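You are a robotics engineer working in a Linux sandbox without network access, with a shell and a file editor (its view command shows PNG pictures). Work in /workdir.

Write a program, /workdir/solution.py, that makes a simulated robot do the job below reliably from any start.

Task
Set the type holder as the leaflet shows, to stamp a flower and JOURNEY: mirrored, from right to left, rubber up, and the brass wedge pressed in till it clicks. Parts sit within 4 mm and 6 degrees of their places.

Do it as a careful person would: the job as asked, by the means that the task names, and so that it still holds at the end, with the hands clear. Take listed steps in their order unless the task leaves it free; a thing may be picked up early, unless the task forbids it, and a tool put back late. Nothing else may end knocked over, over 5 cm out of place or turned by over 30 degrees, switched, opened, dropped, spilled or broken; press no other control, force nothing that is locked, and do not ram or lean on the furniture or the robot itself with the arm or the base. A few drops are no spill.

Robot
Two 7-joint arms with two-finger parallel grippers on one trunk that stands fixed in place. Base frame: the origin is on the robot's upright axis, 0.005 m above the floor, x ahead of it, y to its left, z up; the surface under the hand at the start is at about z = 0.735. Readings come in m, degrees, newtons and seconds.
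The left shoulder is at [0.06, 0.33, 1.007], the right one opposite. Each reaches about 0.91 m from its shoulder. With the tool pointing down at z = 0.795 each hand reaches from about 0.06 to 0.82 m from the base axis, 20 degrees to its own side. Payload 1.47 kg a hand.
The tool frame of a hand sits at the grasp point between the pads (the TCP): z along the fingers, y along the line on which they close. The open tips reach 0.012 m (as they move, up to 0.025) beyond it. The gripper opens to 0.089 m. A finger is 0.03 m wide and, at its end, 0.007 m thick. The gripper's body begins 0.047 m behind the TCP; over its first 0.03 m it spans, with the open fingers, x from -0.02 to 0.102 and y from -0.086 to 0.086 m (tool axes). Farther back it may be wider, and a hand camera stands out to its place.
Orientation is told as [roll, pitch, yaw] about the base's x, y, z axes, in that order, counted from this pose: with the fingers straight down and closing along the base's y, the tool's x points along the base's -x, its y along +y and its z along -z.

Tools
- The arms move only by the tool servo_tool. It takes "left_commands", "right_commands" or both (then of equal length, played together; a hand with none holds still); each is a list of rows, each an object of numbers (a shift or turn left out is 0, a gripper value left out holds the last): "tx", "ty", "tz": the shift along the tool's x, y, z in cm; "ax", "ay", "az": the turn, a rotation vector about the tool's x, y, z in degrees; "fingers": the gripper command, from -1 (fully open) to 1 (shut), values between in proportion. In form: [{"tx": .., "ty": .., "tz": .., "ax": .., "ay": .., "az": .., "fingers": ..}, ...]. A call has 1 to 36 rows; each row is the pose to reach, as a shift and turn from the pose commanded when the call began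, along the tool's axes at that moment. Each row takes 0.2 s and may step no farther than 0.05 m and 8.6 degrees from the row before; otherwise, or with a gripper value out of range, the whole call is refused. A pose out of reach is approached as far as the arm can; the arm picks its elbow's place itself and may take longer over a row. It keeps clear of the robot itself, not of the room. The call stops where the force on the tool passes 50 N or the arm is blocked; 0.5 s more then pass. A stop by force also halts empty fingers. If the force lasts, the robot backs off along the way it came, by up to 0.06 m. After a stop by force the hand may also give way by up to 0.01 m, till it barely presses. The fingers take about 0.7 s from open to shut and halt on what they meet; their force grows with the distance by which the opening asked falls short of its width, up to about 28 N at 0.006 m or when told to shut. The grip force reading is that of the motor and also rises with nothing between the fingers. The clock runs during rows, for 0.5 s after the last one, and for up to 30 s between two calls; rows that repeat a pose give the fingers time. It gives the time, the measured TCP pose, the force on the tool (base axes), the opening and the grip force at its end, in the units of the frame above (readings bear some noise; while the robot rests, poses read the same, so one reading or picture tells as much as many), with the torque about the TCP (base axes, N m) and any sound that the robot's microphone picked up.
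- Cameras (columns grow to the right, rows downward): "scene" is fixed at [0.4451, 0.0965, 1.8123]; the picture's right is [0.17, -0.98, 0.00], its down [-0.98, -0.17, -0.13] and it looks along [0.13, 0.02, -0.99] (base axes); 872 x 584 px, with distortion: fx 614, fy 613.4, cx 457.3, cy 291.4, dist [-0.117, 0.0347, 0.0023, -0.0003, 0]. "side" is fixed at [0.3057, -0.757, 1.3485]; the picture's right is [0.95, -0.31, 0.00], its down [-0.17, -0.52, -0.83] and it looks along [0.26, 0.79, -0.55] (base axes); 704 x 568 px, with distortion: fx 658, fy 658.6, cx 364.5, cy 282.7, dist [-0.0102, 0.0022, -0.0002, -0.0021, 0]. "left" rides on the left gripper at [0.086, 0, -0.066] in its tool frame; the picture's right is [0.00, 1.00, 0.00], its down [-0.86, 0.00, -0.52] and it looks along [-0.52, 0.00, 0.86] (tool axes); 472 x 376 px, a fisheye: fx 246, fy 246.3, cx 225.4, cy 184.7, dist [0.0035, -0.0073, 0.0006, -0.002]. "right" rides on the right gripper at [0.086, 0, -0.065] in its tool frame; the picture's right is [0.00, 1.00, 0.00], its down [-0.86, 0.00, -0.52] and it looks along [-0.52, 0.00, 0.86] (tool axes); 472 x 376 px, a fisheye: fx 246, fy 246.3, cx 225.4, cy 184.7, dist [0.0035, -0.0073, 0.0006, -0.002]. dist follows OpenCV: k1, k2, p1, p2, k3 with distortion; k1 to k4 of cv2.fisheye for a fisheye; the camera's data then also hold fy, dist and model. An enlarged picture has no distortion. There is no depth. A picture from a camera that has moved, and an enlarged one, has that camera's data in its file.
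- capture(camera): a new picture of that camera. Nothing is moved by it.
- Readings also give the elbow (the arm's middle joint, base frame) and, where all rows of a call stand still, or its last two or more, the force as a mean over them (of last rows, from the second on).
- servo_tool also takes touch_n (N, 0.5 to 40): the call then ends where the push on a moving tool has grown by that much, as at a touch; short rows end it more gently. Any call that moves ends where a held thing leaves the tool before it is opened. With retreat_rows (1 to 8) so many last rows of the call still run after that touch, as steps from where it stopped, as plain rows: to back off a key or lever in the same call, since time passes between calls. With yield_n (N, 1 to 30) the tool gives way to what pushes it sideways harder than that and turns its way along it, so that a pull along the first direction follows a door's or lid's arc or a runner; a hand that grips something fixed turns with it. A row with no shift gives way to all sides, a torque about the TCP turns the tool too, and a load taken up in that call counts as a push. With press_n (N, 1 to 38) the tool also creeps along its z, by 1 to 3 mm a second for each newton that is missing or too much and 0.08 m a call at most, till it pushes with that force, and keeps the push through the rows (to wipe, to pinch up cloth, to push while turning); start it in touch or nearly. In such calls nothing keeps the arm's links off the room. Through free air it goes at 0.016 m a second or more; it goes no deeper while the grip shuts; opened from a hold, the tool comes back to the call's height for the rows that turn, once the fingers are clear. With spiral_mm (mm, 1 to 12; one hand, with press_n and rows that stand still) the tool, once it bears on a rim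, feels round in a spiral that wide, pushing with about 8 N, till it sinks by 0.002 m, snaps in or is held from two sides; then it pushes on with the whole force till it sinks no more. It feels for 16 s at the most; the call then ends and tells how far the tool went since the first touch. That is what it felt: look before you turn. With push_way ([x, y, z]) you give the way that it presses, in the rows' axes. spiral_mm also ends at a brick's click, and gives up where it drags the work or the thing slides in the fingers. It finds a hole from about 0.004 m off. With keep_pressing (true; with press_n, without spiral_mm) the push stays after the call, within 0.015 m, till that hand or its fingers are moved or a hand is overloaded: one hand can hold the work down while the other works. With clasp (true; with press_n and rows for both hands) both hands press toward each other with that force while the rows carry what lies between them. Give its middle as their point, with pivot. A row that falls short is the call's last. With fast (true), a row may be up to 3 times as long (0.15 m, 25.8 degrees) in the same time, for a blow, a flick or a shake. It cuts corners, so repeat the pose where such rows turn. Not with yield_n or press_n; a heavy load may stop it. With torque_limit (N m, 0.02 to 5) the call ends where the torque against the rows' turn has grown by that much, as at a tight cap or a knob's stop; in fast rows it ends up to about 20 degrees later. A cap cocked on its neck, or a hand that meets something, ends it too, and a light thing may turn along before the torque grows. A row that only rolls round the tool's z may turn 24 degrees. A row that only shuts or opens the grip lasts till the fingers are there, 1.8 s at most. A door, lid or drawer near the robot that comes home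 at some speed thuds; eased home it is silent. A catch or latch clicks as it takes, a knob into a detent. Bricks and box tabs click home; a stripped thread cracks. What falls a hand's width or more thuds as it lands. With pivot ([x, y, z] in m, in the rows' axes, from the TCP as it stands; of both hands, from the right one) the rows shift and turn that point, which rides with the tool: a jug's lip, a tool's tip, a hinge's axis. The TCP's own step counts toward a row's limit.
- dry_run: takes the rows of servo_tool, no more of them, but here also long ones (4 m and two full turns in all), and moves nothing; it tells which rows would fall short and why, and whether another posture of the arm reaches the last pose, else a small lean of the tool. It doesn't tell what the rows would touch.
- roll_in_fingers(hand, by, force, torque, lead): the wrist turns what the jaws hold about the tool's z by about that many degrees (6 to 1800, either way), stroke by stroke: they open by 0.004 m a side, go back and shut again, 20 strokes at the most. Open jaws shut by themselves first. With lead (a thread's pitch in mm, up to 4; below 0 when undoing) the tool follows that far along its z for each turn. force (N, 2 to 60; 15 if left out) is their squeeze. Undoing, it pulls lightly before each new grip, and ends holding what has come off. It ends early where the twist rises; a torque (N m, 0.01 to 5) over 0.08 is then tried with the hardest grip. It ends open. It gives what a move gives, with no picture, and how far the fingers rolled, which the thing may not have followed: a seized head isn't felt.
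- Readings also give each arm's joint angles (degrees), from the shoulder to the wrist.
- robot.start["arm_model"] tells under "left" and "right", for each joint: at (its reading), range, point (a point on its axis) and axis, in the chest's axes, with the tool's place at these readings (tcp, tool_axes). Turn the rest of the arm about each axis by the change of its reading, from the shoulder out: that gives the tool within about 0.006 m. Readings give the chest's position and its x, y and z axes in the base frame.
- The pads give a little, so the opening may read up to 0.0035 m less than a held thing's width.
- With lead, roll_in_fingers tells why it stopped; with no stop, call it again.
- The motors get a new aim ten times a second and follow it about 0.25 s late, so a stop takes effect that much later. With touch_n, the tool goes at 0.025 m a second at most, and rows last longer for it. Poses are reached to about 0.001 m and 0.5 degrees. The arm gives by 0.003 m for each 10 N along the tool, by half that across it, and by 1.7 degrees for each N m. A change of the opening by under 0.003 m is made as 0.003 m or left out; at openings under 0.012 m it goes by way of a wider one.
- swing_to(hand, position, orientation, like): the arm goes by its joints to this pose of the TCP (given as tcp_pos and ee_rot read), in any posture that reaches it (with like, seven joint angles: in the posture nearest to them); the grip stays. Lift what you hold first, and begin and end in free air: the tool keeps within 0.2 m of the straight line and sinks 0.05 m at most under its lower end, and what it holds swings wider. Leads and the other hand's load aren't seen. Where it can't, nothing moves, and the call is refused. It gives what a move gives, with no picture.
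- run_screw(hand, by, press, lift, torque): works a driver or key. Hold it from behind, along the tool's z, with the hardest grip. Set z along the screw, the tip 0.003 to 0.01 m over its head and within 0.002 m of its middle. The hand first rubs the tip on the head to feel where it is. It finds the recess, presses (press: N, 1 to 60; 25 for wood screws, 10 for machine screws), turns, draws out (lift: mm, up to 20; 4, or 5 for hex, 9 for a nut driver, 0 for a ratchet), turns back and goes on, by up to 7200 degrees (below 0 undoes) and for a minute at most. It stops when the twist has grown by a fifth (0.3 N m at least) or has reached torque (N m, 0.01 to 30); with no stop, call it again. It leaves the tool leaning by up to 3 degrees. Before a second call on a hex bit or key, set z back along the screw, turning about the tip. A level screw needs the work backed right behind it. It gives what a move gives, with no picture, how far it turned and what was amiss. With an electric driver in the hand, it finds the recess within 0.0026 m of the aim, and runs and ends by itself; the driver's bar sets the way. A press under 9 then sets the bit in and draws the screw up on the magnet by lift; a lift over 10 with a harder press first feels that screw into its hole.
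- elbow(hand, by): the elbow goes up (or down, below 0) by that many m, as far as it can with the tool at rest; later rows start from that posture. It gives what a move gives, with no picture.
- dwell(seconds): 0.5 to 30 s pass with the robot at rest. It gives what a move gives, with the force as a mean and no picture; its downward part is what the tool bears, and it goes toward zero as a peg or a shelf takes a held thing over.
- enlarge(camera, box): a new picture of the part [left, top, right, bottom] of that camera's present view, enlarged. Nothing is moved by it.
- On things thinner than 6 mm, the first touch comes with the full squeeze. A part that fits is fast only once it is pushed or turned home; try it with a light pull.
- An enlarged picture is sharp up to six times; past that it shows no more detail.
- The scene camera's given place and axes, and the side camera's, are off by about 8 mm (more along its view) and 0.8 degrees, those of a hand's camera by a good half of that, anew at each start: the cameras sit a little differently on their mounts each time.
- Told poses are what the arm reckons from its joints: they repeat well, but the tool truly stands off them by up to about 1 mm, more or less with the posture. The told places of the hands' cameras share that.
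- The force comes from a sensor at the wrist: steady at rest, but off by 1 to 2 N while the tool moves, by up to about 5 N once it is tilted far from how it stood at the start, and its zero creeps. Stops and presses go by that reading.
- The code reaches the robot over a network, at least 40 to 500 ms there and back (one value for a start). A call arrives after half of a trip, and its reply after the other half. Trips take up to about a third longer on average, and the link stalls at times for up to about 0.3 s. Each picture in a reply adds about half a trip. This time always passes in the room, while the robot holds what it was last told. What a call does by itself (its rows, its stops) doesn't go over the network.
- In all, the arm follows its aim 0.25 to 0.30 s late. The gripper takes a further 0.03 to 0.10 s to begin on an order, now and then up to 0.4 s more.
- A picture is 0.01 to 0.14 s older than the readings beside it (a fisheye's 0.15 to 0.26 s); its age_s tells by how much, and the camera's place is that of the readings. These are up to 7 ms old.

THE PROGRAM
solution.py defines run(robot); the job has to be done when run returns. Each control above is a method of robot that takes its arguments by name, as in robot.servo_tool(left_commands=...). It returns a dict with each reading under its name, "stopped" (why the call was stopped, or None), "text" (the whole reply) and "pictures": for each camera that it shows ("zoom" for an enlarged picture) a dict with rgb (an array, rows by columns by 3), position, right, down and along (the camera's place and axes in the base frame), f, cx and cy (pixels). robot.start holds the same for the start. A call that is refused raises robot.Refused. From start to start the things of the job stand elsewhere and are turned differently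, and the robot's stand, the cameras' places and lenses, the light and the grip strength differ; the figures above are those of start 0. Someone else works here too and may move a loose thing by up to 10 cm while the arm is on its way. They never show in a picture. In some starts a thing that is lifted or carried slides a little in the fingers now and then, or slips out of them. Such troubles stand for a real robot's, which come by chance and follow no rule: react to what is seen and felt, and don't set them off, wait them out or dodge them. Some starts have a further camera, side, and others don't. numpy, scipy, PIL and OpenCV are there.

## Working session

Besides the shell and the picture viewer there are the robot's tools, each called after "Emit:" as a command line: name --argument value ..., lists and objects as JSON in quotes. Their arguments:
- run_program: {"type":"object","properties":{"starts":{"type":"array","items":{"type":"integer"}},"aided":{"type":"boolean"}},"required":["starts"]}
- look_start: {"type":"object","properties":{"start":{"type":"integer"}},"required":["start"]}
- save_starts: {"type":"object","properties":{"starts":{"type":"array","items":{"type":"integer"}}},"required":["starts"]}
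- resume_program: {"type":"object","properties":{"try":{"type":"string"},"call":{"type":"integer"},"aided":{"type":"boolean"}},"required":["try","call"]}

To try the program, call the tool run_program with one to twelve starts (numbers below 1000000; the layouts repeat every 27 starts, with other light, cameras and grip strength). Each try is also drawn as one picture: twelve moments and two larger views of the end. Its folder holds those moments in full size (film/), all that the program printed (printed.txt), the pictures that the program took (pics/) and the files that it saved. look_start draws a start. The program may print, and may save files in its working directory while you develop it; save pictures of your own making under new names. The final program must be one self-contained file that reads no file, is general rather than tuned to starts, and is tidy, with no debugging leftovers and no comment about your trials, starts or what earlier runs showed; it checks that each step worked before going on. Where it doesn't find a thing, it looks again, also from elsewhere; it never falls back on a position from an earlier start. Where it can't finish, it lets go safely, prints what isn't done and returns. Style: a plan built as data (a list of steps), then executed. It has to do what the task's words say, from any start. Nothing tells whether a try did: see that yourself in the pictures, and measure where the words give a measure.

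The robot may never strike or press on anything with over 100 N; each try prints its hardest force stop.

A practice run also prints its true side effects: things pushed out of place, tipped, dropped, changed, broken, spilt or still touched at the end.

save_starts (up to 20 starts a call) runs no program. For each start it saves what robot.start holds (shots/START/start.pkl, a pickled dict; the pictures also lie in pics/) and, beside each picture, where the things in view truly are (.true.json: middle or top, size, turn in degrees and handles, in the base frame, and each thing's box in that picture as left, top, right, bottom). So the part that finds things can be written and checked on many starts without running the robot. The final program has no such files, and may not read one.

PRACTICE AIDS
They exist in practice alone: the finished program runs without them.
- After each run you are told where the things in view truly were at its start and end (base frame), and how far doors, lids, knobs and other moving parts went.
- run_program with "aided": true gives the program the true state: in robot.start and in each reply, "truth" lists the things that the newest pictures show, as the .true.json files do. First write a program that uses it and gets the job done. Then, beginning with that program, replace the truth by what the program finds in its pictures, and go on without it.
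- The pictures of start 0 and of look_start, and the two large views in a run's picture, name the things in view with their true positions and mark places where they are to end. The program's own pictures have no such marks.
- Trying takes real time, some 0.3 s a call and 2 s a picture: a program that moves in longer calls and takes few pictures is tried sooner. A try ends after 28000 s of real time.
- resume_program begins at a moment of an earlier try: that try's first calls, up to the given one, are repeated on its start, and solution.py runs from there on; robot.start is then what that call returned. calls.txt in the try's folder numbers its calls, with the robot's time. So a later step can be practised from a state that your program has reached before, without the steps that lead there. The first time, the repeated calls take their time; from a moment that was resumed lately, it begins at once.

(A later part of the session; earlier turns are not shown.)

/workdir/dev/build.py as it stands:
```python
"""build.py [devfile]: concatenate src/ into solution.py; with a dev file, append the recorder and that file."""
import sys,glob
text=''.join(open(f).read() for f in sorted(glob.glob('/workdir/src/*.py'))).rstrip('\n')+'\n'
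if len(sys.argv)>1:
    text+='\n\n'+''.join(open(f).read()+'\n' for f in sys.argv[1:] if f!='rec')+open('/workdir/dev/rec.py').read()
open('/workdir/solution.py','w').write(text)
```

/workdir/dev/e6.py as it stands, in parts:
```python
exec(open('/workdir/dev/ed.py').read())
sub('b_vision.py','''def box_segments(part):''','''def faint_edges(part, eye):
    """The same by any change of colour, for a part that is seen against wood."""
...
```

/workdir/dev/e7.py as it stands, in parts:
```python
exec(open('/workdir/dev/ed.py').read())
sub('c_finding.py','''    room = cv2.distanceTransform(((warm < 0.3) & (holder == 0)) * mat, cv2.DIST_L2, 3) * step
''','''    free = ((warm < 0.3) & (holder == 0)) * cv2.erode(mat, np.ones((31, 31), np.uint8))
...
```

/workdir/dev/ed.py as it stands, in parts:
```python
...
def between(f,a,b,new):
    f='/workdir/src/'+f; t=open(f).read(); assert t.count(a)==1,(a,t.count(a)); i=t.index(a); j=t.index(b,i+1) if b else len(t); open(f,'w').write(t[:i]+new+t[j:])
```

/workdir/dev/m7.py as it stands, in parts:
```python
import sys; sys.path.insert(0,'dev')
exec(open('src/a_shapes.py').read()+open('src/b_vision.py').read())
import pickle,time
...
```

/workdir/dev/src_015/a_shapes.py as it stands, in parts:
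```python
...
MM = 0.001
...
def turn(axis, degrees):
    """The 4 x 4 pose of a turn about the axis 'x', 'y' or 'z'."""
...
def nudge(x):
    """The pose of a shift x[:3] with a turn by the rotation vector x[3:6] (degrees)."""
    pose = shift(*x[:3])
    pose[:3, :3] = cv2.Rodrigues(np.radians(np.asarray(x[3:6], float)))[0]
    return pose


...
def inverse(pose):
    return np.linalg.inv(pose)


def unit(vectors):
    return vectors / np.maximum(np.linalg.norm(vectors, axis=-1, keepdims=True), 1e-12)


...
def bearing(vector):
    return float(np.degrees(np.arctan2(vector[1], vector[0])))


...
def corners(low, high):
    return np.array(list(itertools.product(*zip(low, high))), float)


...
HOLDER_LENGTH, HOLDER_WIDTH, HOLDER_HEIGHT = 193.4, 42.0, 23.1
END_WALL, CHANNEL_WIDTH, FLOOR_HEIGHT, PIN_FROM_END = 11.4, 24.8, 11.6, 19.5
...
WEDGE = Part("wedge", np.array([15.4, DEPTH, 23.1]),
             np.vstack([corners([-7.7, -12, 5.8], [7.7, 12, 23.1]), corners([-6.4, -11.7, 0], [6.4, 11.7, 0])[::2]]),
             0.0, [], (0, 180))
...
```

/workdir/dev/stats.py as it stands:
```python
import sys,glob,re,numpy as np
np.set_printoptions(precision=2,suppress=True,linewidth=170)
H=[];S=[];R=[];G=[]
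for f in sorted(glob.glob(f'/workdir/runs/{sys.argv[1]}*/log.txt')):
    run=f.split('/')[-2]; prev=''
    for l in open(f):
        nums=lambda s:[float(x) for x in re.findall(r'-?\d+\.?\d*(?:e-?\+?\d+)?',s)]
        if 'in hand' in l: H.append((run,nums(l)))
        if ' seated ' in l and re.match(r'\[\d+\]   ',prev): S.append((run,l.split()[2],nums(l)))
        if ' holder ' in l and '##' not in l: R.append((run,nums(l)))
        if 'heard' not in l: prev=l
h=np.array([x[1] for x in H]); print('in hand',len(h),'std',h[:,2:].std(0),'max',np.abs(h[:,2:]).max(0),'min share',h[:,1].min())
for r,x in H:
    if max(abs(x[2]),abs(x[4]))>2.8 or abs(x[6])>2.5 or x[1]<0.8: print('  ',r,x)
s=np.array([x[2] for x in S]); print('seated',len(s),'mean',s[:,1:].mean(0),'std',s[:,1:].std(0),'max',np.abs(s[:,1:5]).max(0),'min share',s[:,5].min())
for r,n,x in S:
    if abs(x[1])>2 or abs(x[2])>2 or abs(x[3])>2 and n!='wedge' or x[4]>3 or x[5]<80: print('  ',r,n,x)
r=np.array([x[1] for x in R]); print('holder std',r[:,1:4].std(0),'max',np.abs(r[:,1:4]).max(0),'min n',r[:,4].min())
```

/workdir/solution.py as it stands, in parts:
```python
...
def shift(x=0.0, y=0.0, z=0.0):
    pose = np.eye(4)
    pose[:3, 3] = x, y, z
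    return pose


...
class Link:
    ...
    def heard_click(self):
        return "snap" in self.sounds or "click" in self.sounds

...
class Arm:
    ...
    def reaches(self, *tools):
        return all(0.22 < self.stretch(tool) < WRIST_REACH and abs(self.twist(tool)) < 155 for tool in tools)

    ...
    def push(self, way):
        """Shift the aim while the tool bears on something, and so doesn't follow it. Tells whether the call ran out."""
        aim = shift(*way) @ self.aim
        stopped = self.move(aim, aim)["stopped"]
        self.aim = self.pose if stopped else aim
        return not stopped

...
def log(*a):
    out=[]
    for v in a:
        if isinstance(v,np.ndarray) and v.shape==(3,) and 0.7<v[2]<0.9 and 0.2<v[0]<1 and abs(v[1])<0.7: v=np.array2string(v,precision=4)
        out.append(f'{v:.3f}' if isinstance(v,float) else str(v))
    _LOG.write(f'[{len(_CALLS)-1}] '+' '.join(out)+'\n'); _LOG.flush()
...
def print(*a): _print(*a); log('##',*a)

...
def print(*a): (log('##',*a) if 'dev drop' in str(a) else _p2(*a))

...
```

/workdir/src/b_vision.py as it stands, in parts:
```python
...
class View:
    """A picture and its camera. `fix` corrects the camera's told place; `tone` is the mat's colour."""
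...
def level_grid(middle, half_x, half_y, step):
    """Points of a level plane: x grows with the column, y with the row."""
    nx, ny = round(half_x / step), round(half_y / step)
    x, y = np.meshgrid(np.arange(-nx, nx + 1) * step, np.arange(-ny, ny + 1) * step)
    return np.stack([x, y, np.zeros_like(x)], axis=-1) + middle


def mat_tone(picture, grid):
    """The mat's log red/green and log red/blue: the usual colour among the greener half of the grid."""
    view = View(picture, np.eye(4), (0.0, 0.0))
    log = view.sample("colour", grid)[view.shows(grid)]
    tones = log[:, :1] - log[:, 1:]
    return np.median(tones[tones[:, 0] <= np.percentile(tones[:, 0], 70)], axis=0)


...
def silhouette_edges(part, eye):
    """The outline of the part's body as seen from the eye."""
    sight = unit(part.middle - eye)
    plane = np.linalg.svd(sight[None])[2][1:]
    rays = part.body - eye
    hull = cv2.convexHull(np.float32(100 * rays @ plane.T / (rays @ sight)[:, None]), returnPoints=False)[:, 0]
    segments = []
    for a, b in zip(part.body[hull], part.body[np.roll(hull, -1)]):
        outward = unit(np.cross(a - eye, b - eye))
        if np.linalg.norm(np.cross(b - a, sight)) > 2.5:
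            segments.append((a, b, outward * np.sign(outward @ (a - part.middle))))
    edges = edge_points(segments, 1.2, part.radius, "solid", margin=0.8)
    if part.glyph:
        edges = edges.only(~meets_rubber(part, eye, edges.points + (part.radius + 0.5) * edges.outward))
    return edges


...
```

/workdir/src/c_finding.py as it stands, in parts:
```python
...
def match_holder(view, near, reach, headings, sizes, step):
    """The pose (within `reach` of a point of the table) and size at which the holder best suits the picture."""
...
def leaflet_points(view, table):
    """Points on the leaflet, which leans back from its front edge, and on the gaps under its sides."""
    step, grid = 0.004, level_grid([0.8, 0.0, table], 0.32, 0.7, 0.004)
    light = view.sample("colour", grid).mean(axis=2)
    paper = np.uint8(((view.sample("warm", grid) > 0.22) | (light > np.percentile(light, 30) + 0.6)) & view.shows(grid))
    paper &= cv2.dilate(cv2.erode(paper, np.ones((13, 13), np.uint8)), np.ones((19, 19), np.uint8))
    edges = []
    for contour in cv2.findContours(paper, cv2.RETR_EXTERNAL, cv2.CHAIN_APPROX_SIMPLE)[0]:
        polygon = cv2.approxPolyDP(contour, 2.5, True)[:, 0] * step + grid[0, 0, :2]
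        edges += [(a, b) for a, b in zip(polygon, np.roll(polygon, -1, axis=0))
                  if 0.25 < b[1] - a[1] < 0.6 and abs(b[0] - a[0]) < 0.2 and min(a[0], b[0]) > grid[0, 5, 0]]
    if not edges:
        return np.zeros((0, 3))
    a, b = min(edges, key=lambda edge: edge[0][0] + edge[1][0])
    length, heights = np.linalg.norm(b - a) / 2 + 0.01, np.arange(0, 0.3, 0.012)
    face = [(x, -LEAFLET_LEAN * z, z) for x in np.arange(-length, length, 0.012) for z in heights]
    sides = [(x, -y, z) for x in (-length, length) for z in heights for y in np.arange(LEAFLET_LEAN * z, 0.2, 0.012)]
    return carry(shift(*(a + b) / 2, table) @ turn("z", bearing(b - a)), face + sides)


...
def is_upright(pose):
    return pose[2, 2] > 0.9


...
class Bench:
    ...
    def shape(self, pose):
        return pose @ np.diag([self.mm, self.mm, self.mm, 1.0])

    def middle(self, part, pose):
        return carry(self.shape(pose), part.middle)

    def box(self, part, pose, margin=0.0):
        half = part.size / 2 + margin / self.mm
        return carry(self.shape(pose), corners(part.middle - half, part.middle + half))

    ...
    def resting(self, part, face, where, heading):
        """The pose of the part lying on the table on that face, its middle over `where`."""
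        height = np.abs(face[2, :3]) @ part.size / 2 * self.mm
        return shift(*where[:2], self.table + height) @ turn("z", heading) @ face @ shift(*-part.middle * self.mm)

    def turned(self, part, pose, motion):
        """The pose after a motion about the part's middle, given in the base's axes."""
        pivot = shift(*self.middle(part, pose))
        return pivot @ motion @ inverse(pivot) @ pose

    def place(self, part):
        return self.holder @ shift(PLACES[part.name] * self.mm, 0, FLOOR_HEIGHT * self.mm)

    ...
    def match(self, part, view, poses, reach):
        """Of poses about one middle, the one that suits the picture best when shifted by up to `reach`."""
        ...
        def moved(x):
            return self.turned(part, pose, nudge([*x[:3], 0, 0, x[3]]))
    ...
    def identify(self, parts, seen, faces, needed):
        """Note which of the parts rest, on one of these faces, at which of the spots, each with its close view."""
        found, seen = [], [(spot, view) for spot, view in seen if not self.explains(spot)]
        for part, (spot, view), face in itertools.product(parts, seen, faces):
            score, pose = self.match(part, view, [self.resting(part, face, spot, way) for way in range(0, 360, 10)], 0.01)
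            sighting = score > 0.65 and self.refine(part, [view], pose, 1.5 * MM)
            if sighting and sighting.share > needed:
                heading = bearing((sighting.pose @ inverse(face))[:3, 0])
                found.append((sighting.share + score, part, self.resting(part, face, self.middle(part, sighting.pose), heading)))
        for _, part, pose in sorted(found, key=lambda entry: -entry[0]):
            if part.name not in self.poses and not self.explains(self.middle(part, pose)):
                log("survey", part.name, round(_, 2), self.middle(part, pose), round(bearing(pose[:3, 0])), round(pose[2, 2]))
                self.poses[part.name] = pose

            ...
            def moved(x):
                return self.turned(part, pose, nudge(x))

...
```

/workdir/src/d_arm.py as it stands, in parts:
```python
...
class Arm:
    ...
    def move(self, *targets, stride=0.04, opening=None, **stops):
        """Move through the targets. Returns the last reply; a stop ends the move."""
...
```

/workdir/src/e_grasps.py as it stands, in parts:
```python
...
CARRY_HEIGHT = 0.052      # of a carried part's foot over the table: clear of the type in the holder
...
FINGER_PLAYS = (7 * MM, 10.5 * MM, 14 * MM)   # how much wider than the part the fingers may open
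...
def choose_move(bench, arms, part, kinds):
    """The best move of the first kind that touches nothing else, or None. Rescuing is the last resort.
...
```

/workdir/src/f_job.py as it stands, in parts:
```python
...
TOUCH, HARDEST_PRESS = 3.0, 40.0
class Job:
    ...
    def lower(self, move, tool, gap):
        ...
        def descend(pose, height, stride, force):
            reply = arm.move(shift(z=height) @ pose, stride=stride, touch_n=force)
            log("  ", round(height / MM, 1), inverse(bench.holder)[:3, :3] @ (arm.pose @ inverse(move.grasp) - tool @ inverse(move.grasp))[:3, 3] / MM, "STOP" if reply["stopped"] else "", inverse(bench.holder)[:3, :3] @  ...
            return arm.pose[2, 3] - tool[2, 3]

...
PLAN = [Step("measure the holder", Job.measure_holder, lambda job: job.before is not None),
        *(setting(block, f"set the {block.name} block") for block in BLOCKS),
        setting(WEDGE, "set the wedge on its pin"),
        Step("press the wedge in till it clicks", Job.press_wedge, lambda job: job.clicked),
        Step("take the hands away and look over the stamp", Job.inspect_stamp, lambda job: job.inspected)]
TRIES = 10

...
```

```bash
cd /workdir && cat src/d_arm.py src/e_grasps.py; cat dev/rec.py; ls runs | tail -20
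```

```text
# ------------------------------------------------------------------------------------------------
# The arms
# ------------------------------------------------------------------------------------------------

DOWN = np.diag([-1.0, 1.0, -1.0, 1.0])
WIDE_OPEN = 0.089
WRIST_BEHIND, WRIST_ASIDE, WRIST_REACH = 0.247, 0.076, 0.638
ARRIVAL = np.array([2 * MM] * 3 + [1.0] * 3)
PARK_HEIGHT, PARK_JOINTS = 0.95, [-40, -45, 0, 155, 0, 70, 0]


def tool_pose(position, heading, pitch=0.0):
    """The tool pointing down with its camera's side towards `heading`, then pitched camera-up."""
    return shift(*position) @ turn("z", heading + 180) @ DOWN @ turn("y", pitch)


def heading_of(tool):
    return bearing(tool[:3, 1]) + 90


def tip_length(opening):
    """How far the fingertips reach beyond the TCP."""
    return float(np.interp(opening, np.array([0, 11, 22, 33, 44, 67, 89]) * MM,
                           np.array([24.0, 24.8, 25.0, 24.4, 23.5, 19.0, 11.9]) * MM))


class Link:
    """The robot's controls, its latest readings, and the sounds that it has heard."""

    def __init__(self, robot):
        self.robot, self.readings, self.sounds = robot, robot.start, ""

    def call(self, control, **arguments):
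        try:
            reply = getattr(self.robot, control)(**arguments)
        except self.robot.Refused as refusal:
            raise Trouble(f"{control} was refused: {refusal}") from refusal
        if "left_tcp_pos" in reply:
            self.readings = reply
        self.sounds += str(reply.get("heard", ""))
        if reply.get('heard'): log('heard', reply['heard'])
        return reply

    def heard_click(self):
        return "snap" in self.sounds or "click" in self.sounds

    def zoom(self, camera, whole, points):
        """The enlarged part of the camera's whole view that holds the points."""
        rows, columns = whole.picture["rgb"].shape[:2]
        pixels = whole.project(points)[0]
        size = np.clip(pixels.max(axis=0) - pixels.min(axis=0), columns / 6, [columns, rows])
        low = np.clip((pixels.max(axis=0) + pixels.min(axis=0) - size) / 2, 0, [columns, rows] - size)
        box = [int(value) for value in (*low, *(low + size))]
        return View(self.call("enlarge", camera=camera, box=box)["pictures"]["zoom"], whole.fix, whole.tone)


class Arm:
    def __init__(self, link, hand):
        self.link, self.hand, self.side = link, hand, 1 if hand == "left" else -1
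        start = link.robot.start
        self.shoulder = np.add(start["chest position"], start["arm_model"][hand]["point"][0])
        self.bias = np.zeros(3)  # added to its readings, so that both arms agree on where the holder is
        self.camera = View(start["pictures"][hand], np.eye(4), None)
        self.mount = inverse(self.pose) @ self.camera.told
        self.home = tool_pose([0.26, 0.5 * self.side, PARK_HEIGHT], 40 * self.side)
        self.aim = self.pose    # the pose it is told to hold; the readings scatter about that
        self.calibrated = False

    def reading(self, name):
        return np.array(self.link.readings[f"{self.hand}_{name}"], float)

    @property
    def pose(self):
        pose = shift(*self.reading("tcp_pos") + self.bias)
        pose[:3, :3] = Rotation.from_euler("xyz", self.reading("ee_rot"), degrees=True).as_matrix()
        return pose @ DOWN

    @property
    def opening(self):
        return float(self.reading("finger_gap"))

    def outward(self, tool):
        """The bearing from the shoulder to the wrist."""
        return bearing(carry(tool, [0, 0, -WRIST_BEHIND]) - self.shoulder)

    def twist(self, tool):
        """The wrist's roll: zero with the camera's side outward; it cannot pass 180 degrees."""
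        return wrap(heading_of(tool) - self.outward(tool))

    def stretch(self, tool):
        """How far the wrist is from the shoulder."""
        way = carry(tool, [0, 0, -WRIST_BEHIND]) - self.shoulder
        return float(np.linalg.norm(way - WRIST_ASIDE * unit(way - tool[:3, 2] * (way @ tool[:3, 2]))))

    def reaches(self, *tools):
        return all(0.22 < self.stretch(tool) < WRIST_REACH and abs(self.twist(tool)) < 155 for tool in tools)

    def strain(self, tool):
        """A cost that grows towards the ends of the arm's range."""
        leaning_back = max(0.0, -tool[:2, 2] @ unit((tool[:3, 3] - self.shoulder)[:2]) - 0.5)
        return (self.twist(tool) / 120) ** 2 + max(0.0, self.stretch(tool) - 0.6) / 0.02 + 50 * leaning_back

    def waypoints(self, targets, stride):
        """Poses on straight lines through the targets, turning the way round that the wrist allows."""
        poses, start = [], self.aim
        roll = self.side * self.reading("joint angles")[6]
        twist = roll + wrap(self.twist(start) - roll)
        for end in targets:
            swing = self.twist(end) - twist + wrap(self.outward(end) - self.outward(start))
            if angle_between(start, end) < 20:
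                swing = wrap(swing)
            tilt = motion(inverse(start) @ turn("z", -swing) @ end)[3:]
            way = end[:3, 3] - start[:3, 3]
            count = max(1, int(np.ceil(max(np.linalg.norm(way) / stride, np.hypot(swing, np.linalg.norm(tilt)) / 7.5))))
            for share in np.arange(1, count + 1) / count:
                pose = turn("z", share * swing) @ start @ nudge([0, 0, 0, *(share * tilt)])
                pose[:3, 3] = start[:3, 3] + share * way
                poses.append(pose)
            start, twist = end, self.twist(end)
        return poses

    def move(self, *targets, stride=0.04, opening=None, **stops):
        """Move through the targets. Returns the last reply; a stop ends the move."""
        poses = self.waypoints(targets, stride)
        grip = {} if opening is None else {"fingers": float(np.clip(1 - 2 * opening / WIDE_OPEN, -1, 1))}
        for first in range(0, len(poses), 20):
            rows = []
            for pose in poses[first:first + 20]:
                values = motion(inverse(self.aim) @ pose) * [100, 100, 100, 1, 1, 1]
                rows.append(dict(zip(("tx", "ty", "tz", "ax", "ay", "az"), map(float, values)), **grip))
            reply = self.link.call("servo_tool", **{f"{self.hand}_commands": rows}, **stops)
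            miss = motion(inverse(pose) @ self.pose)
            arrived = not reply["stopped"] and np.abs(miss / ARRIVAL).max() < 1
            self.aim = pose @ nudge(0.15 * miss) if arrived else self.pose
            if "left the tool" in str(reply["stopped"]):
                log("lost", self.pose[:3, 3])
                raise Trouble(f"the part slipped out of the {self.hand} hand")
            if reply["stopped"]:
                break
        return reply

    def go(self, *targets, **options):
        """A move through free air, which has to arrive."""
        reply = self.move(*targets, **options)
        miss = np.linalg.norm(self.pose[:3, 3] - targets[-1][:3, 3])
        if miss > 0.012 or angle_between(self.pose, targets[-1]) > 4:
            raise Trouble(f"the {self.hand} hand fell {miss / MM:.0f} mm short ({reply['stopped']})")

    def push(self, way):
        """Shift the aim while the tool bears on something, and so doesn't follow it. Tells whether the call ran out."""
        aim = shift(*way) @ self.aim
        stopped = self.move(aim, aim)["stopped"]
        self.aim = self.pose if stopped else aim
        return not stopped

    def grip(self, opening):
        self.move(self.aim, opening=opening)

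    def park(self):
        """Rise, and swing out of the scene camera's sight into a plain posture with the elbow up."""
        if np.linalg.norm(self.pose[:3, 3] - self.home[:3, 3]) > 0.01:
            if self.pose[2, 3] < PARK_HEIGHT - 0.02:
                way = self.pose[:3, 3] + 0.3 * (self.shoulder - self.pose[:3, 3]) * [1, 1, 0]
                self.move(tool_pose([*way[:2], PARK_HEIGHT], heading_of(self.pose)), opening=WIDE_OPEN)
            self.link.call("swing_to", hand=self.hand, position=self.home[:3, 3].tolist(), like=PARK_JOINTS,
                           orientation=[0.0, 0.0, wrap(heading_of(self.home) + 180)])
            self.aim = self.pose

    def look(self, points):
        """A close picture of the points, once the arm has come to rest."""
        self.link.call("dwell", seconds=0.5)
        self.camera.told = self.pose @ self.mount
        view = self.link.zoom(self.hand, self.camera, points)
        view.told = shift(*self.bias) @ view.told
        return view


# ------------------------------------------------------------------------------------------------
# Choosing grasps
# ------------------------------------------------------------------------------------------------

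CARRY_HEIGHT = 0.052      # of a carried part's foot over the table: clear of the type in the holder
FINGER_WIDTH = 30.0       # mm
FINGER_INSET = 1.5        # mm; the fingers stay this far from the face that meets the line already set
FINGER_PLAYS = (7 * MM, 10.5 * MM, 14 * MM)   # how much wider than the part the fingers may open
TIP_OVER = 80.0           # a part turned this far settles on its next face


def gripper_boxes(width, opening):
    """Low and high corners of the boxes that a hand fills while it shuts from `opening` to `width`."""
    tip, inner, outer = tip_length(width) / MM, width / 2 / MM, opening / 2 / MM
    finger = [(-15, inner, tip - 13, 15, outer + 7.5, tip), (-15, inner, tip - 45, 15, outer + 13, tip - 13),
              (-15, inner, -47, 15, outer + 25, tip - 45)]
    boxes = finger + [(x0, -y1, z0, x1, -y0, z1) for x0, y0, z0, x1, y1, z1 in finger]
    boxes += [(-22, -70, -100, 22, 70, -47), (0, -25, -110, 102, 25, -47), (-65, -55, -320, 65, 55, -100)]
    return np.array(boxes).reshape(-1, 2, 3) * MM


def clearance(tool, boxes, obstacles, table):
    """The least distance from the hand to the obstacles and the table."""
    points = carry(inverse(tool), obstacles).T.copy()
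    gaps = [((points - np.clip(points, low[:, None], high[:, None])) ** 2).sum(axis=0).min(initial=1) for low, high in boxes]
    lowest = tool[2, 3] + np.minimum(boxes[:, 0] * tool[2, :3], boxes[:, 1] * tool[2, :3]).sum(axis=1).min()
    return min(np.sqrt(min(gaps)), lowest - table)


@dataclass
class Move:
    """One way to take a part and put it somewhere."""
    kind: Callable
    arm: Arm
    part: Part
    grasp: np.ndarray     # the tool's pose in the part's frame
    width: float
    opening: float
    goal: np.ndarray      # the part's pose as it is let go
    cost: float


def grasps(bench, part, heading, pitch, offsets, bites, by_faces=True):
    """Grasps from above with the camera's side towards `heading`: (tool in the part's frame, width, cost).

    The fingers meet two faces squarely, or else shut level on whichever edges stand out. The tips reach
    `bites` (mm) beyond where the contact begins; `offsets` (mm) shift them along their own width.
    """
    pose = bench.poses[part.name]
    closing = turn("z", heading)[:3, 1]
    if by_faces:
        closing = max([*pose[:3, :3].T, *-pose[:3, :3].T], key=closing.dot)
    frame = shift(*bench.middle(part, pose)) @ turn("z", bearing(closing) - 90) @ turn("x", np.degrees(np.arcsin(closing[2])))
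    _, y, z = carry(inverse(frame), bench.box(part, pose)).T
    width, top = np.ptp(y), min(z[side * y > y.max() - MM].max() for side in (-1, 1))
    for offset, bite in itertools.product(offsets, bites):
        if top - bite * MM < z.max() - MM:
            tool = frame @ tool_pose([offset * MM, 0, top - bite * MM], 0, pitch) @ shift(z=-tip_length(width))
            yield inverse(pose) @ tool, width, (bites[0] - bite) / 2


def on_spot(bench, part, spot, turning):
    """The part's pose when it is turned so and touches the mat at the spot."""
    pose = bench.turned(part, bench.poses[part.name], turning)
    return shift(*(spot - bench.middle(part, pose))[:2], bench.table - bench.box(part, pose)[:, 2].min()) @ pose


# The kinds of move. Each yields (grasp, width, the part's possible goals, cost).

def seating(bench, part):
    """Straight into the holder. The fingers overhang only towards the brass end, where no type stands yet."""
    pose, full = bench.poses[part.name], min(12.0, FLOOR_HEIGHT + part.size[2] - HOLDER_HEIGHT - 2.5) * bench.scale
    overhang = FINGER_WIDTH / 2 + FINGER_INSET - part.size[0] / 2 * bench.scale
    for alike, side in itertools.product(part.alike, (-1, 1)):
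        heading = bearing(side * (pose @ turn("z", alike))[:3, 0])
        for grasp, width, cost in grasps(bench, part, heading, 0, [-side * overhang], [full, 7]):
            yield grasp, width, [bench.place(part) @ turn("z", -alike)], cost


def tipping(bench, part):
    """A quarter turn about the fingers' closing line, which brings the part's top nearer to straight up."""
    pose = bench.poses[part.name]
    for heading, pitch in itertools.product(side_headings(pose), (-20, -12)):
        if turn("z", heading)[:3, 0] @ pose[:3, 2] > 0.9 or pose[2, 2] < -0.9:
            goals = [on_spot(bench, part, spot, turn("z", way) @ turn("y", -TIP_OVER) @ turn("z", -heading))
                     for spot in bench.free_spots for way in (-90, 90)]
            for grasp, width, cost in grasps(bench, part, heading, pitch, [6, 10], [12, 9, 7]):
                yield grasp, width, goals, cost + (pitch + 20) / 4


def to_free_spot(bench, part, headings, pitches, bites, by_faces):
    pose = bench.poses[part.name]
    spots = [spot for spot in bench.free_spots if np.linalg.norm((spot - pose[:3, 3])[:2]) > 0.04][:2]
    for heading in headings:
        goals = [on_spot(bench, part, spot, turn("z", way - heading)) for spot in spots for way in (-90, 0, 90)]
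        for pitch, offset in itertools.product(pitches, (0, -6, 6, -11, 11, -15, 15)):
            for grasp, width, cost in grasps(bench, part, heading, pitch, [offset], bites, by_faces):
                yield grasp, width, goals, cost + abs(pitch) / 10 + (offset / 10) ** 2 + 2 * (not by_faces)


def shifting(bench, part):
    """To a free spot, lying as it does now. The tool may lean to reach farther."""
    return to_free_spot(bench, part, side_headings(bench.poses[part.name]), (0, 15, 28, 40), (11, 6.5), True)


def rescuing(bench, part):
    """To a free spot from wherever it fell, by as little as sticks out."""
    headings, bites = side_headings(bench.poses[part.name]), (14, 11, 8, 6, 4, 2.5, 1.4, 0, -1.5, -3, -5, -7, -10)
    yield from to_free_spot(bench, part, headings, (0, -15, 15, 30), bites, True)
    yield from to_free_spot(bench, part, [*headings, *side_headings(bench.holder)], (0,), bites, False)


def choose_move(bench, arms, part, kinds):
    """The best move of the first kind that touches nothing else, or None. Rescuing is the last resort.

    A grasp that has failed at this spot counts against its like.
    """
    pose, obstacles = bench.poses[part.name], bench.obstacles(part)
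    failures = [closing for name, middle, closing in bench.failed_grasps
                if name == part.name and np.linalg.norm(middle - bench.middle(part, pose)) < 0.008]

    def room(tool, width, play):
        return clearance(tool, gripper_boxes(width, width + play), obstacles, bench.table)

    for kind in [*kinds, rescuing] if len(failures) < 3 else [rescuing, *kinds]:
        best = None
        for grasp, width, goals, cost in sorted(kind(bench, part), key=lambda option: option[-1]):
            tool = pose @ grasp
            cost += sum(5 + 1.5 * closing @ tool[:3, 1] for closing in failures if abs(closing @ tool[:3, 1]) > 0.96)
            if best and best.cost < cost or room(tool, width, FINGER_PLAYS[0]) < 1.2 * MM:
                continue
            leeway, play = max((round(min(play / 2 - MM, room(tool, width, play), 5 * MM) / MM, 1), play) for play in FINGER_PLAYS)
            cost += (5 - leeway) * (0.3 if kind is rescuing else 1) + 0.3 * (FINGER_PLAYS[-1] - play) / MM
            for arm, goal in itertools.product(arms, goals):
                ends = [tool, goal @ grasp]
                total = cost + sum(arm.strain(end) for end in ends) + 5 * np.linalg.norm(goal[:2, 3] - MEETING_POINT)
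                if ((not best or total < best.cost) and arm.reaches(*ends, *(shift(z=CARRY_HEIGHT) @ end for end in ends))
                        and (kind is seating or room(goal @ grasp, width, play) > MM)):
                    best = Move(kind, arm, part, grasp, width, width + play, goal, total)
        if best:
            return best
    return None


def choose_press(bench, arms):
    """The arm and tool pose that put the shut fingertips on the wedge, clear of the taller type beside it."""
    options = []
    for arm, side in itertools.product(arms, (-90, 90)):
        tips = carry(bench.shape(bench.holder), [PLACES[WEDGE.name] - 3, 0, FLOOR_HEIGHT + WEDGE.size[2]])
        tool = tool_pose(tips + UP * tip_length(0), bearing(bench.holder[:3, 0]) + side)
        if arm.reaches(tool) and clearance(tool, gripper_boxes(0, 0), bench.obstacles(WEDGE), bench.table) > 0.5 * MM:
            options.append((arm.strain(tool) + np.linalg.norm(arm.pose[:3, 3] - tips), arm, tool))
    if not options:
        raise Trouble("no hand can get at the wedge")
    return min(options, key=lambda option: option[0])[1:]


import pickle as _pickle, time as _time, traceback as _tb
_CALLS=[]
class _Rec:
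    def __init__(s,robot): s._r=robot; s.start=robot.start; s.Refused=robot.Refused; s.log=_CALLS; s.log.append(('start',{},robot.start))
    def __getattr__(s,name):
        def f(**k):
            try: r=getattr(s._r,name)(**k)
            except s._r.Refused as e:
                s.log.append((name,k,{'refused':str(e)})); raise
            s.log.append((name,k,r)); return r
        return f
_run=run
def run(robot):
    r=_Rec(robot); t=_time.time()
    try: _run(r)
    except Exception: print(_tb.format_exc())
    finally:
        cpu=round(_time.process_time())
        for _,_,reply in r.log:
            for p in reply.get('pictures',{}).values(): p['png']=cv2.imencode('.png',p.pop('rgb'))[1]
        _pickle.dump(r.log,open('calls.pkl','wb')); print('real',round(_time.time()-t),'cpu',cpu)
016_start15
016_start8
017_start13
017_start16
017_start17
017_start18
017_start19
017_start35
018_start27
018_start28
018_start29
018_start30
018_start31
018_start32
018_start33
018_start34
018_start36
018_start37
018_start38
018_start39
```

```bash
cd /workdir && cp -r src dev/src_018 && cat dev/ed.py && python3 - <<'E'
import re
def sub(f,a,b):
    t=open(f).read(); assert t.count(a)==1,(f,a,t.count(a)); open(f,'w').write(t.replace(a,b))
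sub('src/f_job.py','            reply = arm.move(shift(z=height) @ pose, stride=stride, touch_n=force)','            arm.move(shift(z=height) @ pose, stride=stride, touch_n=force)')
sub('src/f_job.py','"STOP" if reply["stopped"] else ""','"STOP" if self.link.readings["stopped"] else ""')
sub('src/d_arm.py',"        if reply.get('heard'): log('heard', reply['heard'])","        log('heard', reply['heard']) if reply.get('heard') else None")
open('dev/build.py','w').write('''"""build.py [devfile]: concatenate src/ into solution.py; with a dev file, append the recorder and that file."""
import sys,glob,re
text=''.join(open(f).read() for f in sorted(glob.glob('/workdir/src/*.py'))).rstrip('\\n')+'\\n'
if len(sys.argv)>1:
    text+='\\n\\n'+''.join(open(f).read()+'\\n' for f in sys.argv[1:] if f!='rec')+open('/workdir/dev/rec.py').read()
else:
    text=re.sub(r'(?m)^ *log\\(.*\\n','',text)
open('/workdir/solution.py','w').write(text)
''')
E
python3 dev/build.py && grep -n "log(" solution.py; awk 'length>120{c++} length>130{d++} END{print c,d}' solution.py; awk 'length>120{print FILENAME":"FNR": "length}' solution.py | wc -l; python3 -c "import ast;ast.parse(open('solution.py').read())"; wc solution.py; python3 dev/stats.py 018; for d in runs/018*; do echo $d; cat $d/printed.txt; done
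```

```text
def sub(f,a,b):
    f='/workdir/src/'+f; t=open(f).read(); assert t.count(a)==1,(f,a,t.count(a)); open(f,'w').write(t.replace(a,b))
def between(f,a,b,new):
    f='/workdir/src/'+f; t=open(f).read(); assert t.count(a)==1,(a,t.count(a)); i=t.index(a); j=t.index(b,i+1) if b else len(t); open(f,'w').write(t[:i]+new+t[j:])
237:            log = np.log(cv2.GaussianBlur(self.picture["rgb"].astype(np.float32), (0, 0), 0.8) + 6)
20 2
20
 1614  9978 82092 solution.py
in hand 108 std [0.78 0.62 0.78 0.03 0.8  0.27] max [2.25 1.75 4.07 0.08 2.56 1.29] min share 0.85
   018_start27 [261.0, 0.98, -0.58, -0.23, -0.25, 0.0, 2.56, 0.08]
   018_start32 [91.0, 1.0, -0.7, -0.49, -4.07, 0.05, -0.53, 0.0]
   018_start32 [260.0, 0.86, -0.08, -0.62, -4.06, -0.02, -0.66, 0.02]
seated 108 mean [-0.07  0.41  0.17  0.71 99.58] std [0.62 0.52 0.66 0.47 2.09] max [1.74 1.86 2.36 2.56] min share 86.0
holder std [0.3  0.43 0.16] max [1.34 1.63 0.55] min n 23.0
runs/018_start27
Done.
real 483 cpu 15
runs/018_start28
set the J block: the part slipped out of the right hand
Done.
real 425 cpu 13
runs/018_start29
Done.
real 388 cpu 11
runs/018_start30
set the J block: the fingers shut without the J between them
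set the Y block: the part slipped out of the left hand
set the wedge on its pin: the part slipped out of the left hand
Done.
real 517 cpu 20
runs/018_start31
Done.
real 437 cpu 12
runs/018_start32
set the R block: the part slipped out of the right hand
Done.
real 461 cpu 13
runs/018_start33
Done.
real 435 cpu 13
runs/018_start34
Done.
real 438 cpu 11
runs/018_start36
Done.
real 405 cpu 13
runs/018_start37
set the O block: the fingers shut without the O between them
set the wedge on its pin: the part slipped out of the left hand
Done.
real 428 cpu 14
runs/018_start38
Done.
real 400 cpu 13
runs/018_start39
Done.
real 379 cpu 13
```

```bash
cd /workdir && python3 - <<'E'
import ast,re,collections
src=open('solution.py').read(); t=ast.parse(src)
names=collections.Counter(re.findall(r'[A-Za-z_]\w*',re.sub(r'(?s)""".*?"""|#[^\n]*','',src)))
defs=set()
for n in ast.walk(t):
    if isinstance(n,(ast.FunctionDef,ast.ClassDef)): defs.add(n.name)
    elif isinstance(n,ast.Name) and isinstance(n.ctx,ast.Store): defs.add(n.id)
    elif isinstance(n,ast.Attribute) and isinstance(n.ctx,ast.Store): defs.add(n.attr)
    elif isinstance(n,ast.alias): defs.add(n.asname or n.name)
    elif isinstance(n,ast.arg): defs.add(n.arg)
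print([d for d in defs if names[d]<2])
for f in ast.walk(t):
    if isinstance(f,ast.FunctionDef):
        st={n.id for n in ast.walk(f) if isinstance(n,ast.Name) and isinstance(n.ctx,ast.Store)}|{a.arg for a in f.args.args}
        ld={n.id for n in ast.walk(f) if isinstance(n,ast.Name) and isinstance(n.ctx,ast.Load)}
        u=st-ld-{'_'}
        if u: print(f.name,u)
top={n.name for n in t.body if isinstance(n,(ast.FunctionDef,ast.ClassDef))}
for f in ast.walk(t):
    if isinstance(f,ast.FunctionDef):
        st={n.id for n in ast.walk(f) if isinstance(n,ast.Name) and isinstance(n.ctx,ast.Store)}|{a.arg for a in f.args.args}
        if st&top: print('shadow',f.name,st&top)
E
awk 'length>120{print FNR": "$0}' solution.py
```

```text
['run']
shadow silhouette_edges {'hull'}
shadow turned {'motion'}
98: HOLDER_WALLS = [corners([x * side, y * side, 0], [HOLDER_LENGTH / 2 * side, HOLDER_WIDTH / 2 * side, z]) for side in (-1, 1)
99:                 for x, y, z in [(-HOLDER_LENGTH / 2, CHANNEL_WIDTH / 2, HOLDER_HEIGHT), (-HOLDER_LENGTH / 2, -5, FLOOR_HEIGHT),
390:     return [(box[i], box[i | bit], unit(signs[i] + signs[i | bit])) for i in range(8) for bit in (1, 2, 4) if not i & bit]
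669:     return [nudge([*middle, *way]) @ shift(*-mm * part.middle) for middle, way in zip(middles, turns.as_rotvec(degrees=True))]
785:             score, pose = self.match(part, view, [self.resting(part, face, spot, way) for way in range(0, 360, 10)], 0.01)
789:                 found.append((sighting.share + score, part, self.resting(part, face, self.middle(part, sighting.pose), heading)))
820:             x, borne_out = fit(views, edges_from, lambda x: self.shape(moved(x)), [2 * MM] * 3 + [6] * 3, (1.5, 1, 1), 0.25)
837:                                lambda x: self.shape(start @ nudge(x) @ inverse(top)), spread, (2.5, 1.5, 1, 0.6, 0.4), 0.12)
1067:     gaps = [((points - np.clip(points, low[:, None], high[:, None])) ** 2).sum(axis=0).min(initial=1) for low, high in boxes]
1095:     frame = shift(*bench.middle(part, pose)) @ turn("z", bearing(closing) - 90) @ turn("x", np.degrees(np.arcsin(closing[2])))
1174:             leeway, play = max((round(min(play / 2 - MM, room(tool, width, play), 5 * MM) / MM, 1), play) for play in FINGER_PLAYS)
1179:                 if ((not best or total < best.cost) and arm.reaches(*ends, *(shift(z=CARRY_HEIGHT) @ end for end in ends))
1231:         return View(picture, self.scene_fix, mat_tone(picture, level_grid([0.55, 0, self.bench.table], 0.2, 0.35, 0.004)))
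1276:             rough, _ = match_holder(view, np.array([0.6, -0.05, bench.table]), 0.25, range(0, 180, 3), (0.97, 1.04), 3 * MM)
1311:         """Look at a spot from all sides and note what lies there, and how. Tells whether it is the part, flat on the mat."""
1335:             if part is WEDGE and np.linalg.norm(bench.middle(part, box.pose) - bench.middle(part, bench.place(part))) < 0.0035:
1467:         x, borne_out = fit([view], edges_from, lambda x: bench.shape(moved(x)), [0.5 * MM, MM, 0.5], (1.5, 1, 0.6), 0.15)
1525:             move = choose_move(bench, self.arms, part, [seating if is_upright(pose) else tipping, shifting] if flat else [])
1552:             if self.link.heard_click() or force[2] > HARDEST_PRESS or not arm.push(np.append(0.4 * force[:2], -2.0) * MM):
1610:         if tries[step.text] > TRIES or not (attempt(step.text, step.do) or any(attempt("recover", Job.recover) for _ in range(3))):
```

```bash
cd /workdir && ls runs/018_start30 | head; grep -n "##" -B8 runs/018_start30/log.txt | head -60; grep -n "##" -B6 runs/018_start37/log.txt | head -30
```

```text
calls.pkl
calls.txt
film
film.png
log.txt
pics
printed.txt
solution.py
25-[95]    3.000 [-3.89  0.12  3.53]  [ 0.6   0.02 -0.1 ]
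26-[96]    3.000 [-0.68 -0.18  3.03]  [ 0.4  -0.09  0.  ]
27-[97]    -3.000 [-0.59  0.22 -0.27] STOP [ 0.51 -0.28  0.5 ]
28-[101] seated flower [-0.77  0.2  -0.26] 0.584 share 100
29-[105] inspect flower 1.000 [-0.97  0.37 -0.27]
30-[105] move J right seating 1.500 0.039 [ 0.5683 -0.1655  0.7601]
31-[108] relocate J 1.000 [-0.31 -0.36  0.2 ] 0.119
32-[112] grip J right 0.000 24.934 [-0.14  0.36  0.37] [ 0.2 -0.8 -0.1] [-14.3  33.7  13.7 102.2 -10.5  45.2  19.9]
33:[112] ## set the J block: the fingers shut without the J between them
--
121-[273] inspect U 1.000 [0.17 0.72 0.54]
122-[273] inspect R 1.000 [0.48 0.34 0.24]
123-[273] inspect N 1.000 [0.35 0.17 0.31]
124-[273] inspect E 1.000 [0.28 0.32 0.43]
125-[273] move Y left seating 2.100 0.039 [ 0.5719 -0.047   0.7601]
126-[276] relocate Y 1.000 [ 1.33 -0.53  0.37] 0.264
127-[280] grip Y left 24.800 24.934 [ 0.76 -0.34  0.59] [ 0.4 -0.5  0.5] [  0.   50.3  16.5  74.1 -15.   57.6 -43.9]
128-[282] lost [0.6545 0.1568 0.8407]
129:[282] ## set the Y block: the part slipped out of the left hand
--
168-[361] inspect R 1.000 [0.44 0.64 0.29]
169-[361] inspect N 1.000 [0.32 0.44 0.19]
170-[361] inspect E 1.000 [0.25 0.73 0.37]
171-[361] inspect Y 1.000 [-0.92  0.32 -0.06]
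172-[361] move wedge left tipping 4.100 0.039 [0.42   0.0021 0.7494]
173-[364] relocate wedge 1.000 [-0.01  0.35 -0.06] 0.293
174-[368] grip wedge left 24.800 24.934 [ 0.45 -0.21  0.97] [-0.5 -0.2 -0.1] [  1.3  50.8  20.4  81.6   0.8  37.7 125.3]
175-[369] lost [0.7123 0.0946 0.8332]
176:[369] ## set the wedge on its pin: the part slipped out of the left hand
--
216-[457] inspect J 1.000 [-0.05  0.71  0.4 ]
217-[457] inspect O 1.000 [ 0.16  0.72 -0.14]
218-[457] inspect U 1.000 [0.14 0.9  0.43]
219-[457] inspect R 1.000 [0.44 0.63 0.12]
220-[457] inspect N 1.000 [0.31 0.45 0.06]
221-[457] inspect E 1.000 [0.25 0.74 0.18]
222-[457] inspect Y 1.000 [ 0.15  0.42 -0.14]
223-[457] inspect wedge 0.770 [-0.12  0.43 -0.01]
224:[457] ## Done.
225:[457] ## real 517 cpu 20
33-[105] seated J [-0.83 -0.41 -0.34] 0.475 share 100
34-[109] inspect flower 1.000 [-0.92 -0.08  0.27]
35-[109] inspect J 1.000 [-0.91 -0.05 -0.76]
36-[109] move O left seating 1.900 0.039 [ 0.574  -0.1328  0.7532]
37-[112] relocate O 1.000 [-0.81 -1.79  0.33] 1.307
38-[116] grip O left 0.000 24.764 [-0.15 -0.22 -0.33] [0.2 0.1 0.1] [ -0.6  29.6  22.5 112.1 -16.3  41.4   9. ]
39:[116] ## set the O block: the fingers shut without the O between them
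--
137-[294] inspect E 1.000 [-0.34  1.15 -1.44]
138-[294] inspect Y 0.984 [-1.16  1.32 -0.11]
139-[294] move wedge left tipping 5.100 0.039 [0.42   0.0021 0.7426]
140-[297] relocate wedge 1.000 [0.03 0.56 0.02] 0.315
141-[301] grip wedge left 24.400 24.764 [-0.61 -0.61 -0.23] [0.1 1.  1.2] [ -3.1  38.4  25.6 106.    3.2  28.2 117.4]
142-[303] lost [0.5735 0.071  0.8269]
143:[303] ## set the wedge on its pin: the part slipped out of the left hand
--
185-[388] inspect U 0.875 [-1.21  0.74  1.96]
186-[388] inspect R 1.000 [-1.21  0.49 -0.84]
187-[388] inspect N 0.990 [-1.02  0.58 -0.54]
188-[388] inspect E 1.000 [-1.15  1.08  0.96]
189-[388] inspect Y 0.984 [-0.95  1.41  0.11]
190-[388] inspect wedge 0.865 [-0.64  0.85 -0.77]
191:[388] ## Done.
192:[388] ## real 428 cpu 14
```

```bash
cd /workdir && python3 - <<'E'
import sys; sys.path.insert(0,'dev')
from ed import *
between('a_shapes.py','HOLDER_WALLS =','LEAFLET_LEAN','''HOLDER_WALLS = [corners([x, y, 0], [HOLDER_LENGTH / 2, HOLDER_WIDTH / 2, z]) * [side, side, 1] for side in (-1, 1)
                for x, y, z in [(-HOLDER_LENGTH / 2, CHANNEL_WIDTH / 2, HOLDER_HEIGHT),
                                (-HOLDER_LENGTH / 2, -5, FLOOR_HEIGHT),
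                                (HOLDER_LENGTH / 2 - END_WALL, -HOLDER_WIDTH / 2, HOLDER_HEIGHT)]]
''')
sub('b_vision.py','''    hull = cv2.convexHull(np.float32(100''','''    ring = cv2.convexHull(np.float32(100''')
sub('b_vision.py','part.body[hull], part.body[np.roll(hull, -1)]','part.body[ring], part.body[np.roll(ring, -1)]')
sub('b_vision.py','''unit(signs[i] + signs[i | bit])) for i in range(8)''','''unit(signs[i] + signs[i | bit]))
            for i in range(8)''')
sub('c_finding.py','''    return [nudge([*middle, *way]) @ shift(*-mm * part.middle) for middle, way in zip(middles, turns.as_rotvec(degrees=True))]''',
'''    return [nudge(x) @ shift(*-mm * part.middle) for x in np.hstack([middles, turns.as_rotvec(degrees=True)])]''')
sub('c_finding.py','''    def turned(self, part, pose, motion):''','''    def turned(self, part, pose, turning):''')
sub('c_finding.py','''return pivot @ motion @ inverse(pivot) @ pose''','''return pivot @ turning @ inverse(pivot) @ pose''')
sub('c_finding.py','''            score, pose = self.match(part, view, [self.resting(part, face, spot, way) for way in range(0, 360, 10)], 0.01)
''','''            poses = [self.resting(part, face, spot, heading) for heading in range(0, 360, 10)]
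            score, pose = self.match(part, view, poses, 0.01)
''')
sub('c_finding.py','''                heading = bearing((sighting.pose @ inverse(face))[:3, 0])
                found.append((sighting.share + score, part, self.resting(part, face, self.middle(part, sighting.pose), heading)))
''','''                middle, heading = self.middle(part, sighting.pose), bearing((sighting.pose @ inverse(face))[:3, 0])
                found.append((sighting.share + score, part, self.resting(part, face, middle, heading)))
''')
sub('c_finding.py','''lambda x: self.shape(moved(x)), [2 * MM] * 3 + [6] * 3, (1.5, 1, 1), 0.25)''','''lambda x: self.shape(moved(x)),
                               [2 * MM] * 3 + [6] * 3, (1.5, 1, 1), 0.25)''')
sub('c_finding.py','''                               lambda x: self.shape(start @ nudge(x) @ inverse(top)), spread, (2.5, 1.5, 1, 0.6, 0.4), 0.12)''',
'''                               lambda x: self.shape(start @ nudge(x) @ inverse(top)),
                               spread, (2.5, 1.5, 1, 0.6, 0.4), 0.12)''')
sub('e_grasps.py','''.min(initial=1) for low, high in boxes]''','''.min(initial=1)
            for low, high in boxes]''')
sub('e_grasps.py','''    frame = shift(*bench.middle(part, pose)) @ turn("z", bearing(closing) - 90) @ turn("x", np.degrees(np.arcsin(closing[2])))
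''','''    slope = np.degrees(np.arcsin(closing[2]))
    frame = shift(*bench.middle(part, pose)) @ turn("z", bearing(closing) - 90) @ turn("x", slope)
''')
sub('e_grasps.py','''/ MM, 1), play) for play in FINGER_PLAYS)''','''/ MM, 1), play)
                               for play in FINGER_PLAYS)''')
sub('e_grasps.py','''                if ((not best or total < best.cost) and arm.reaches(*ends, *(shift(z=CARRY_HEIGHT) @ end for end in ends))
''','''                if ((not best or total < best.cost)
                        and arm.reaches(*ends, *(shift(z=CARRY_HEIGHT) @ end for end in ends))
''')
sub('f_job.py','''        return View(picture, self.scene_fix, mat_tone(picture, level_grid([0.55, 0, self.bench.table], 0.2, 0.35, 0.004)))
''','''        work_area = level_grid([0.55, 0, self.bench.table], 0.2, 0.35, 0.004)
        return View(picture, self.scene_fix, mat_tone(picture, work_area))
''')
sub('f_job.py','''            rough, _ = match_holder(view, np.array([0.6, -0.05, bench.table]), 0.25, range(0, 180, 3), (0.97, 1.04), 3 * MM)
''','''            ahead = np.array([0.6, -0.05, bench.table])
            rough, _ = match_holder(view, ahead, 0.25, range(0, 180, 3), (0.97, 1.04), 3 * MM)
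''')
sub('f_job.py','''"""Look at a spot from all sides and note what lies there, and how. Tells whether it is the part, flat on the mat."""''',
'''"""Look at a spot from all sides and note what lies there. Tells whether it is the part, flat on the mat."""''')
sub('f_job.py','''            if part is WEDGE and np.linalg.norm(bench.middle(part, box.pose) - bench.middle(part, bench.place(part))) < 0.0035:
''','''            off_place = np.linalg.norm(bench.middle(part, box.pose) - bench.middle(part, bench.place(part)))
            if part is WEDGE and off_place < 0.0035:
''')
sub('f_job.py','''lambda x: bench.shape(moved(x)), [0.5 * MM, MM, 0.5], (1.5, 1, 0.6), 0.15)''','''lambda x: bench.shape(moved(x)),
                           [0.5 * MM, MM, 0.5], (1.5, 1, 0.6), 0.15)''')
sub('f_job.py','''            move = choose_move(bench, self.arms, part, [seating if is_upright(pose) else tipping, shifting] if flat else [])
''','''            kinds = [seating if is_upright(pose) else tipping, shifting] if flat else []
            move = choose_move(bench, self.arms, part, kinds)
''')
sub('f_job.py','''            if self.link.heard_click() or force[2] > HARDEST_PRESS or not arm.push(np.append(0.4 * force[:2], -2.0) * MM):
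''','''            further = np.append(0.4 * force[:2], -2.0) * MM
            if self.link.heard_click() or force[2] > HARDEST_PRESS or not arm.push(further):
''')
between('f_job.py','TRIES = 10',None,'''TRIES, RECOVERIES = 10, 3   # for each step of the plan; after each failed try


def attempt(job, text, action):
    """Do an action, print what went wrong if it fails, and tell whether it worked."""
    try:
        action(job)
    except Trouble as trouble:
        print(f"{text}: {trouble}")
    except (ValueError, cv2.error) as error:
        print(f"{text}: a picture could not be made out ({error})")
    else:
        return True
    return False


def run(robot):
    """Do the first step of the plan that isn't done, until none is left or one has used up its tries."""
    job, tries = Job(robot), Counter()
    while open_steps := [step for step in PLAN if not step.is_done(job)]:
        step = open_steps[0]
        tries[step.text] += 1
        recoveries = (attempt(job, "recover", Job.recover) for _ in range(RECOVERIES))
        if tries[step.text] > TRIES or not (attempt(job, step.text, step.do) or any(recoveries)):
            attempt(job, "give up", Job.give_up)
            print("Not done: " + "; ".join(step.text for step in open_steps))
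            return
    print("Done.")
''')
E
python3 dev/build.py; awk 'length>120{print FNR": "$0}' solution.py; python3 - <<'E'
import sys,importlib.util,numpy as np
def load(p):
    s=importlib.util.spec_from_file_location('m'+str(abs(hash(p))),p); m=importlib.util.module_from_spec(s); sys.modules[s.name]=m; s.loader.exec_module(m); return m
a=load('/workdir/solution.py')
ns={'__name__':'__main__'}; exec(open('/workdir/dev/src_018/a_shapes.py').read(),ns)
print(np.allclose(a.HOLDER_WALLS,ns['HOLDER_WALLS']))
E
rm -rf __pycache__; grep -n "open(" solution.py
```

```text
True
```

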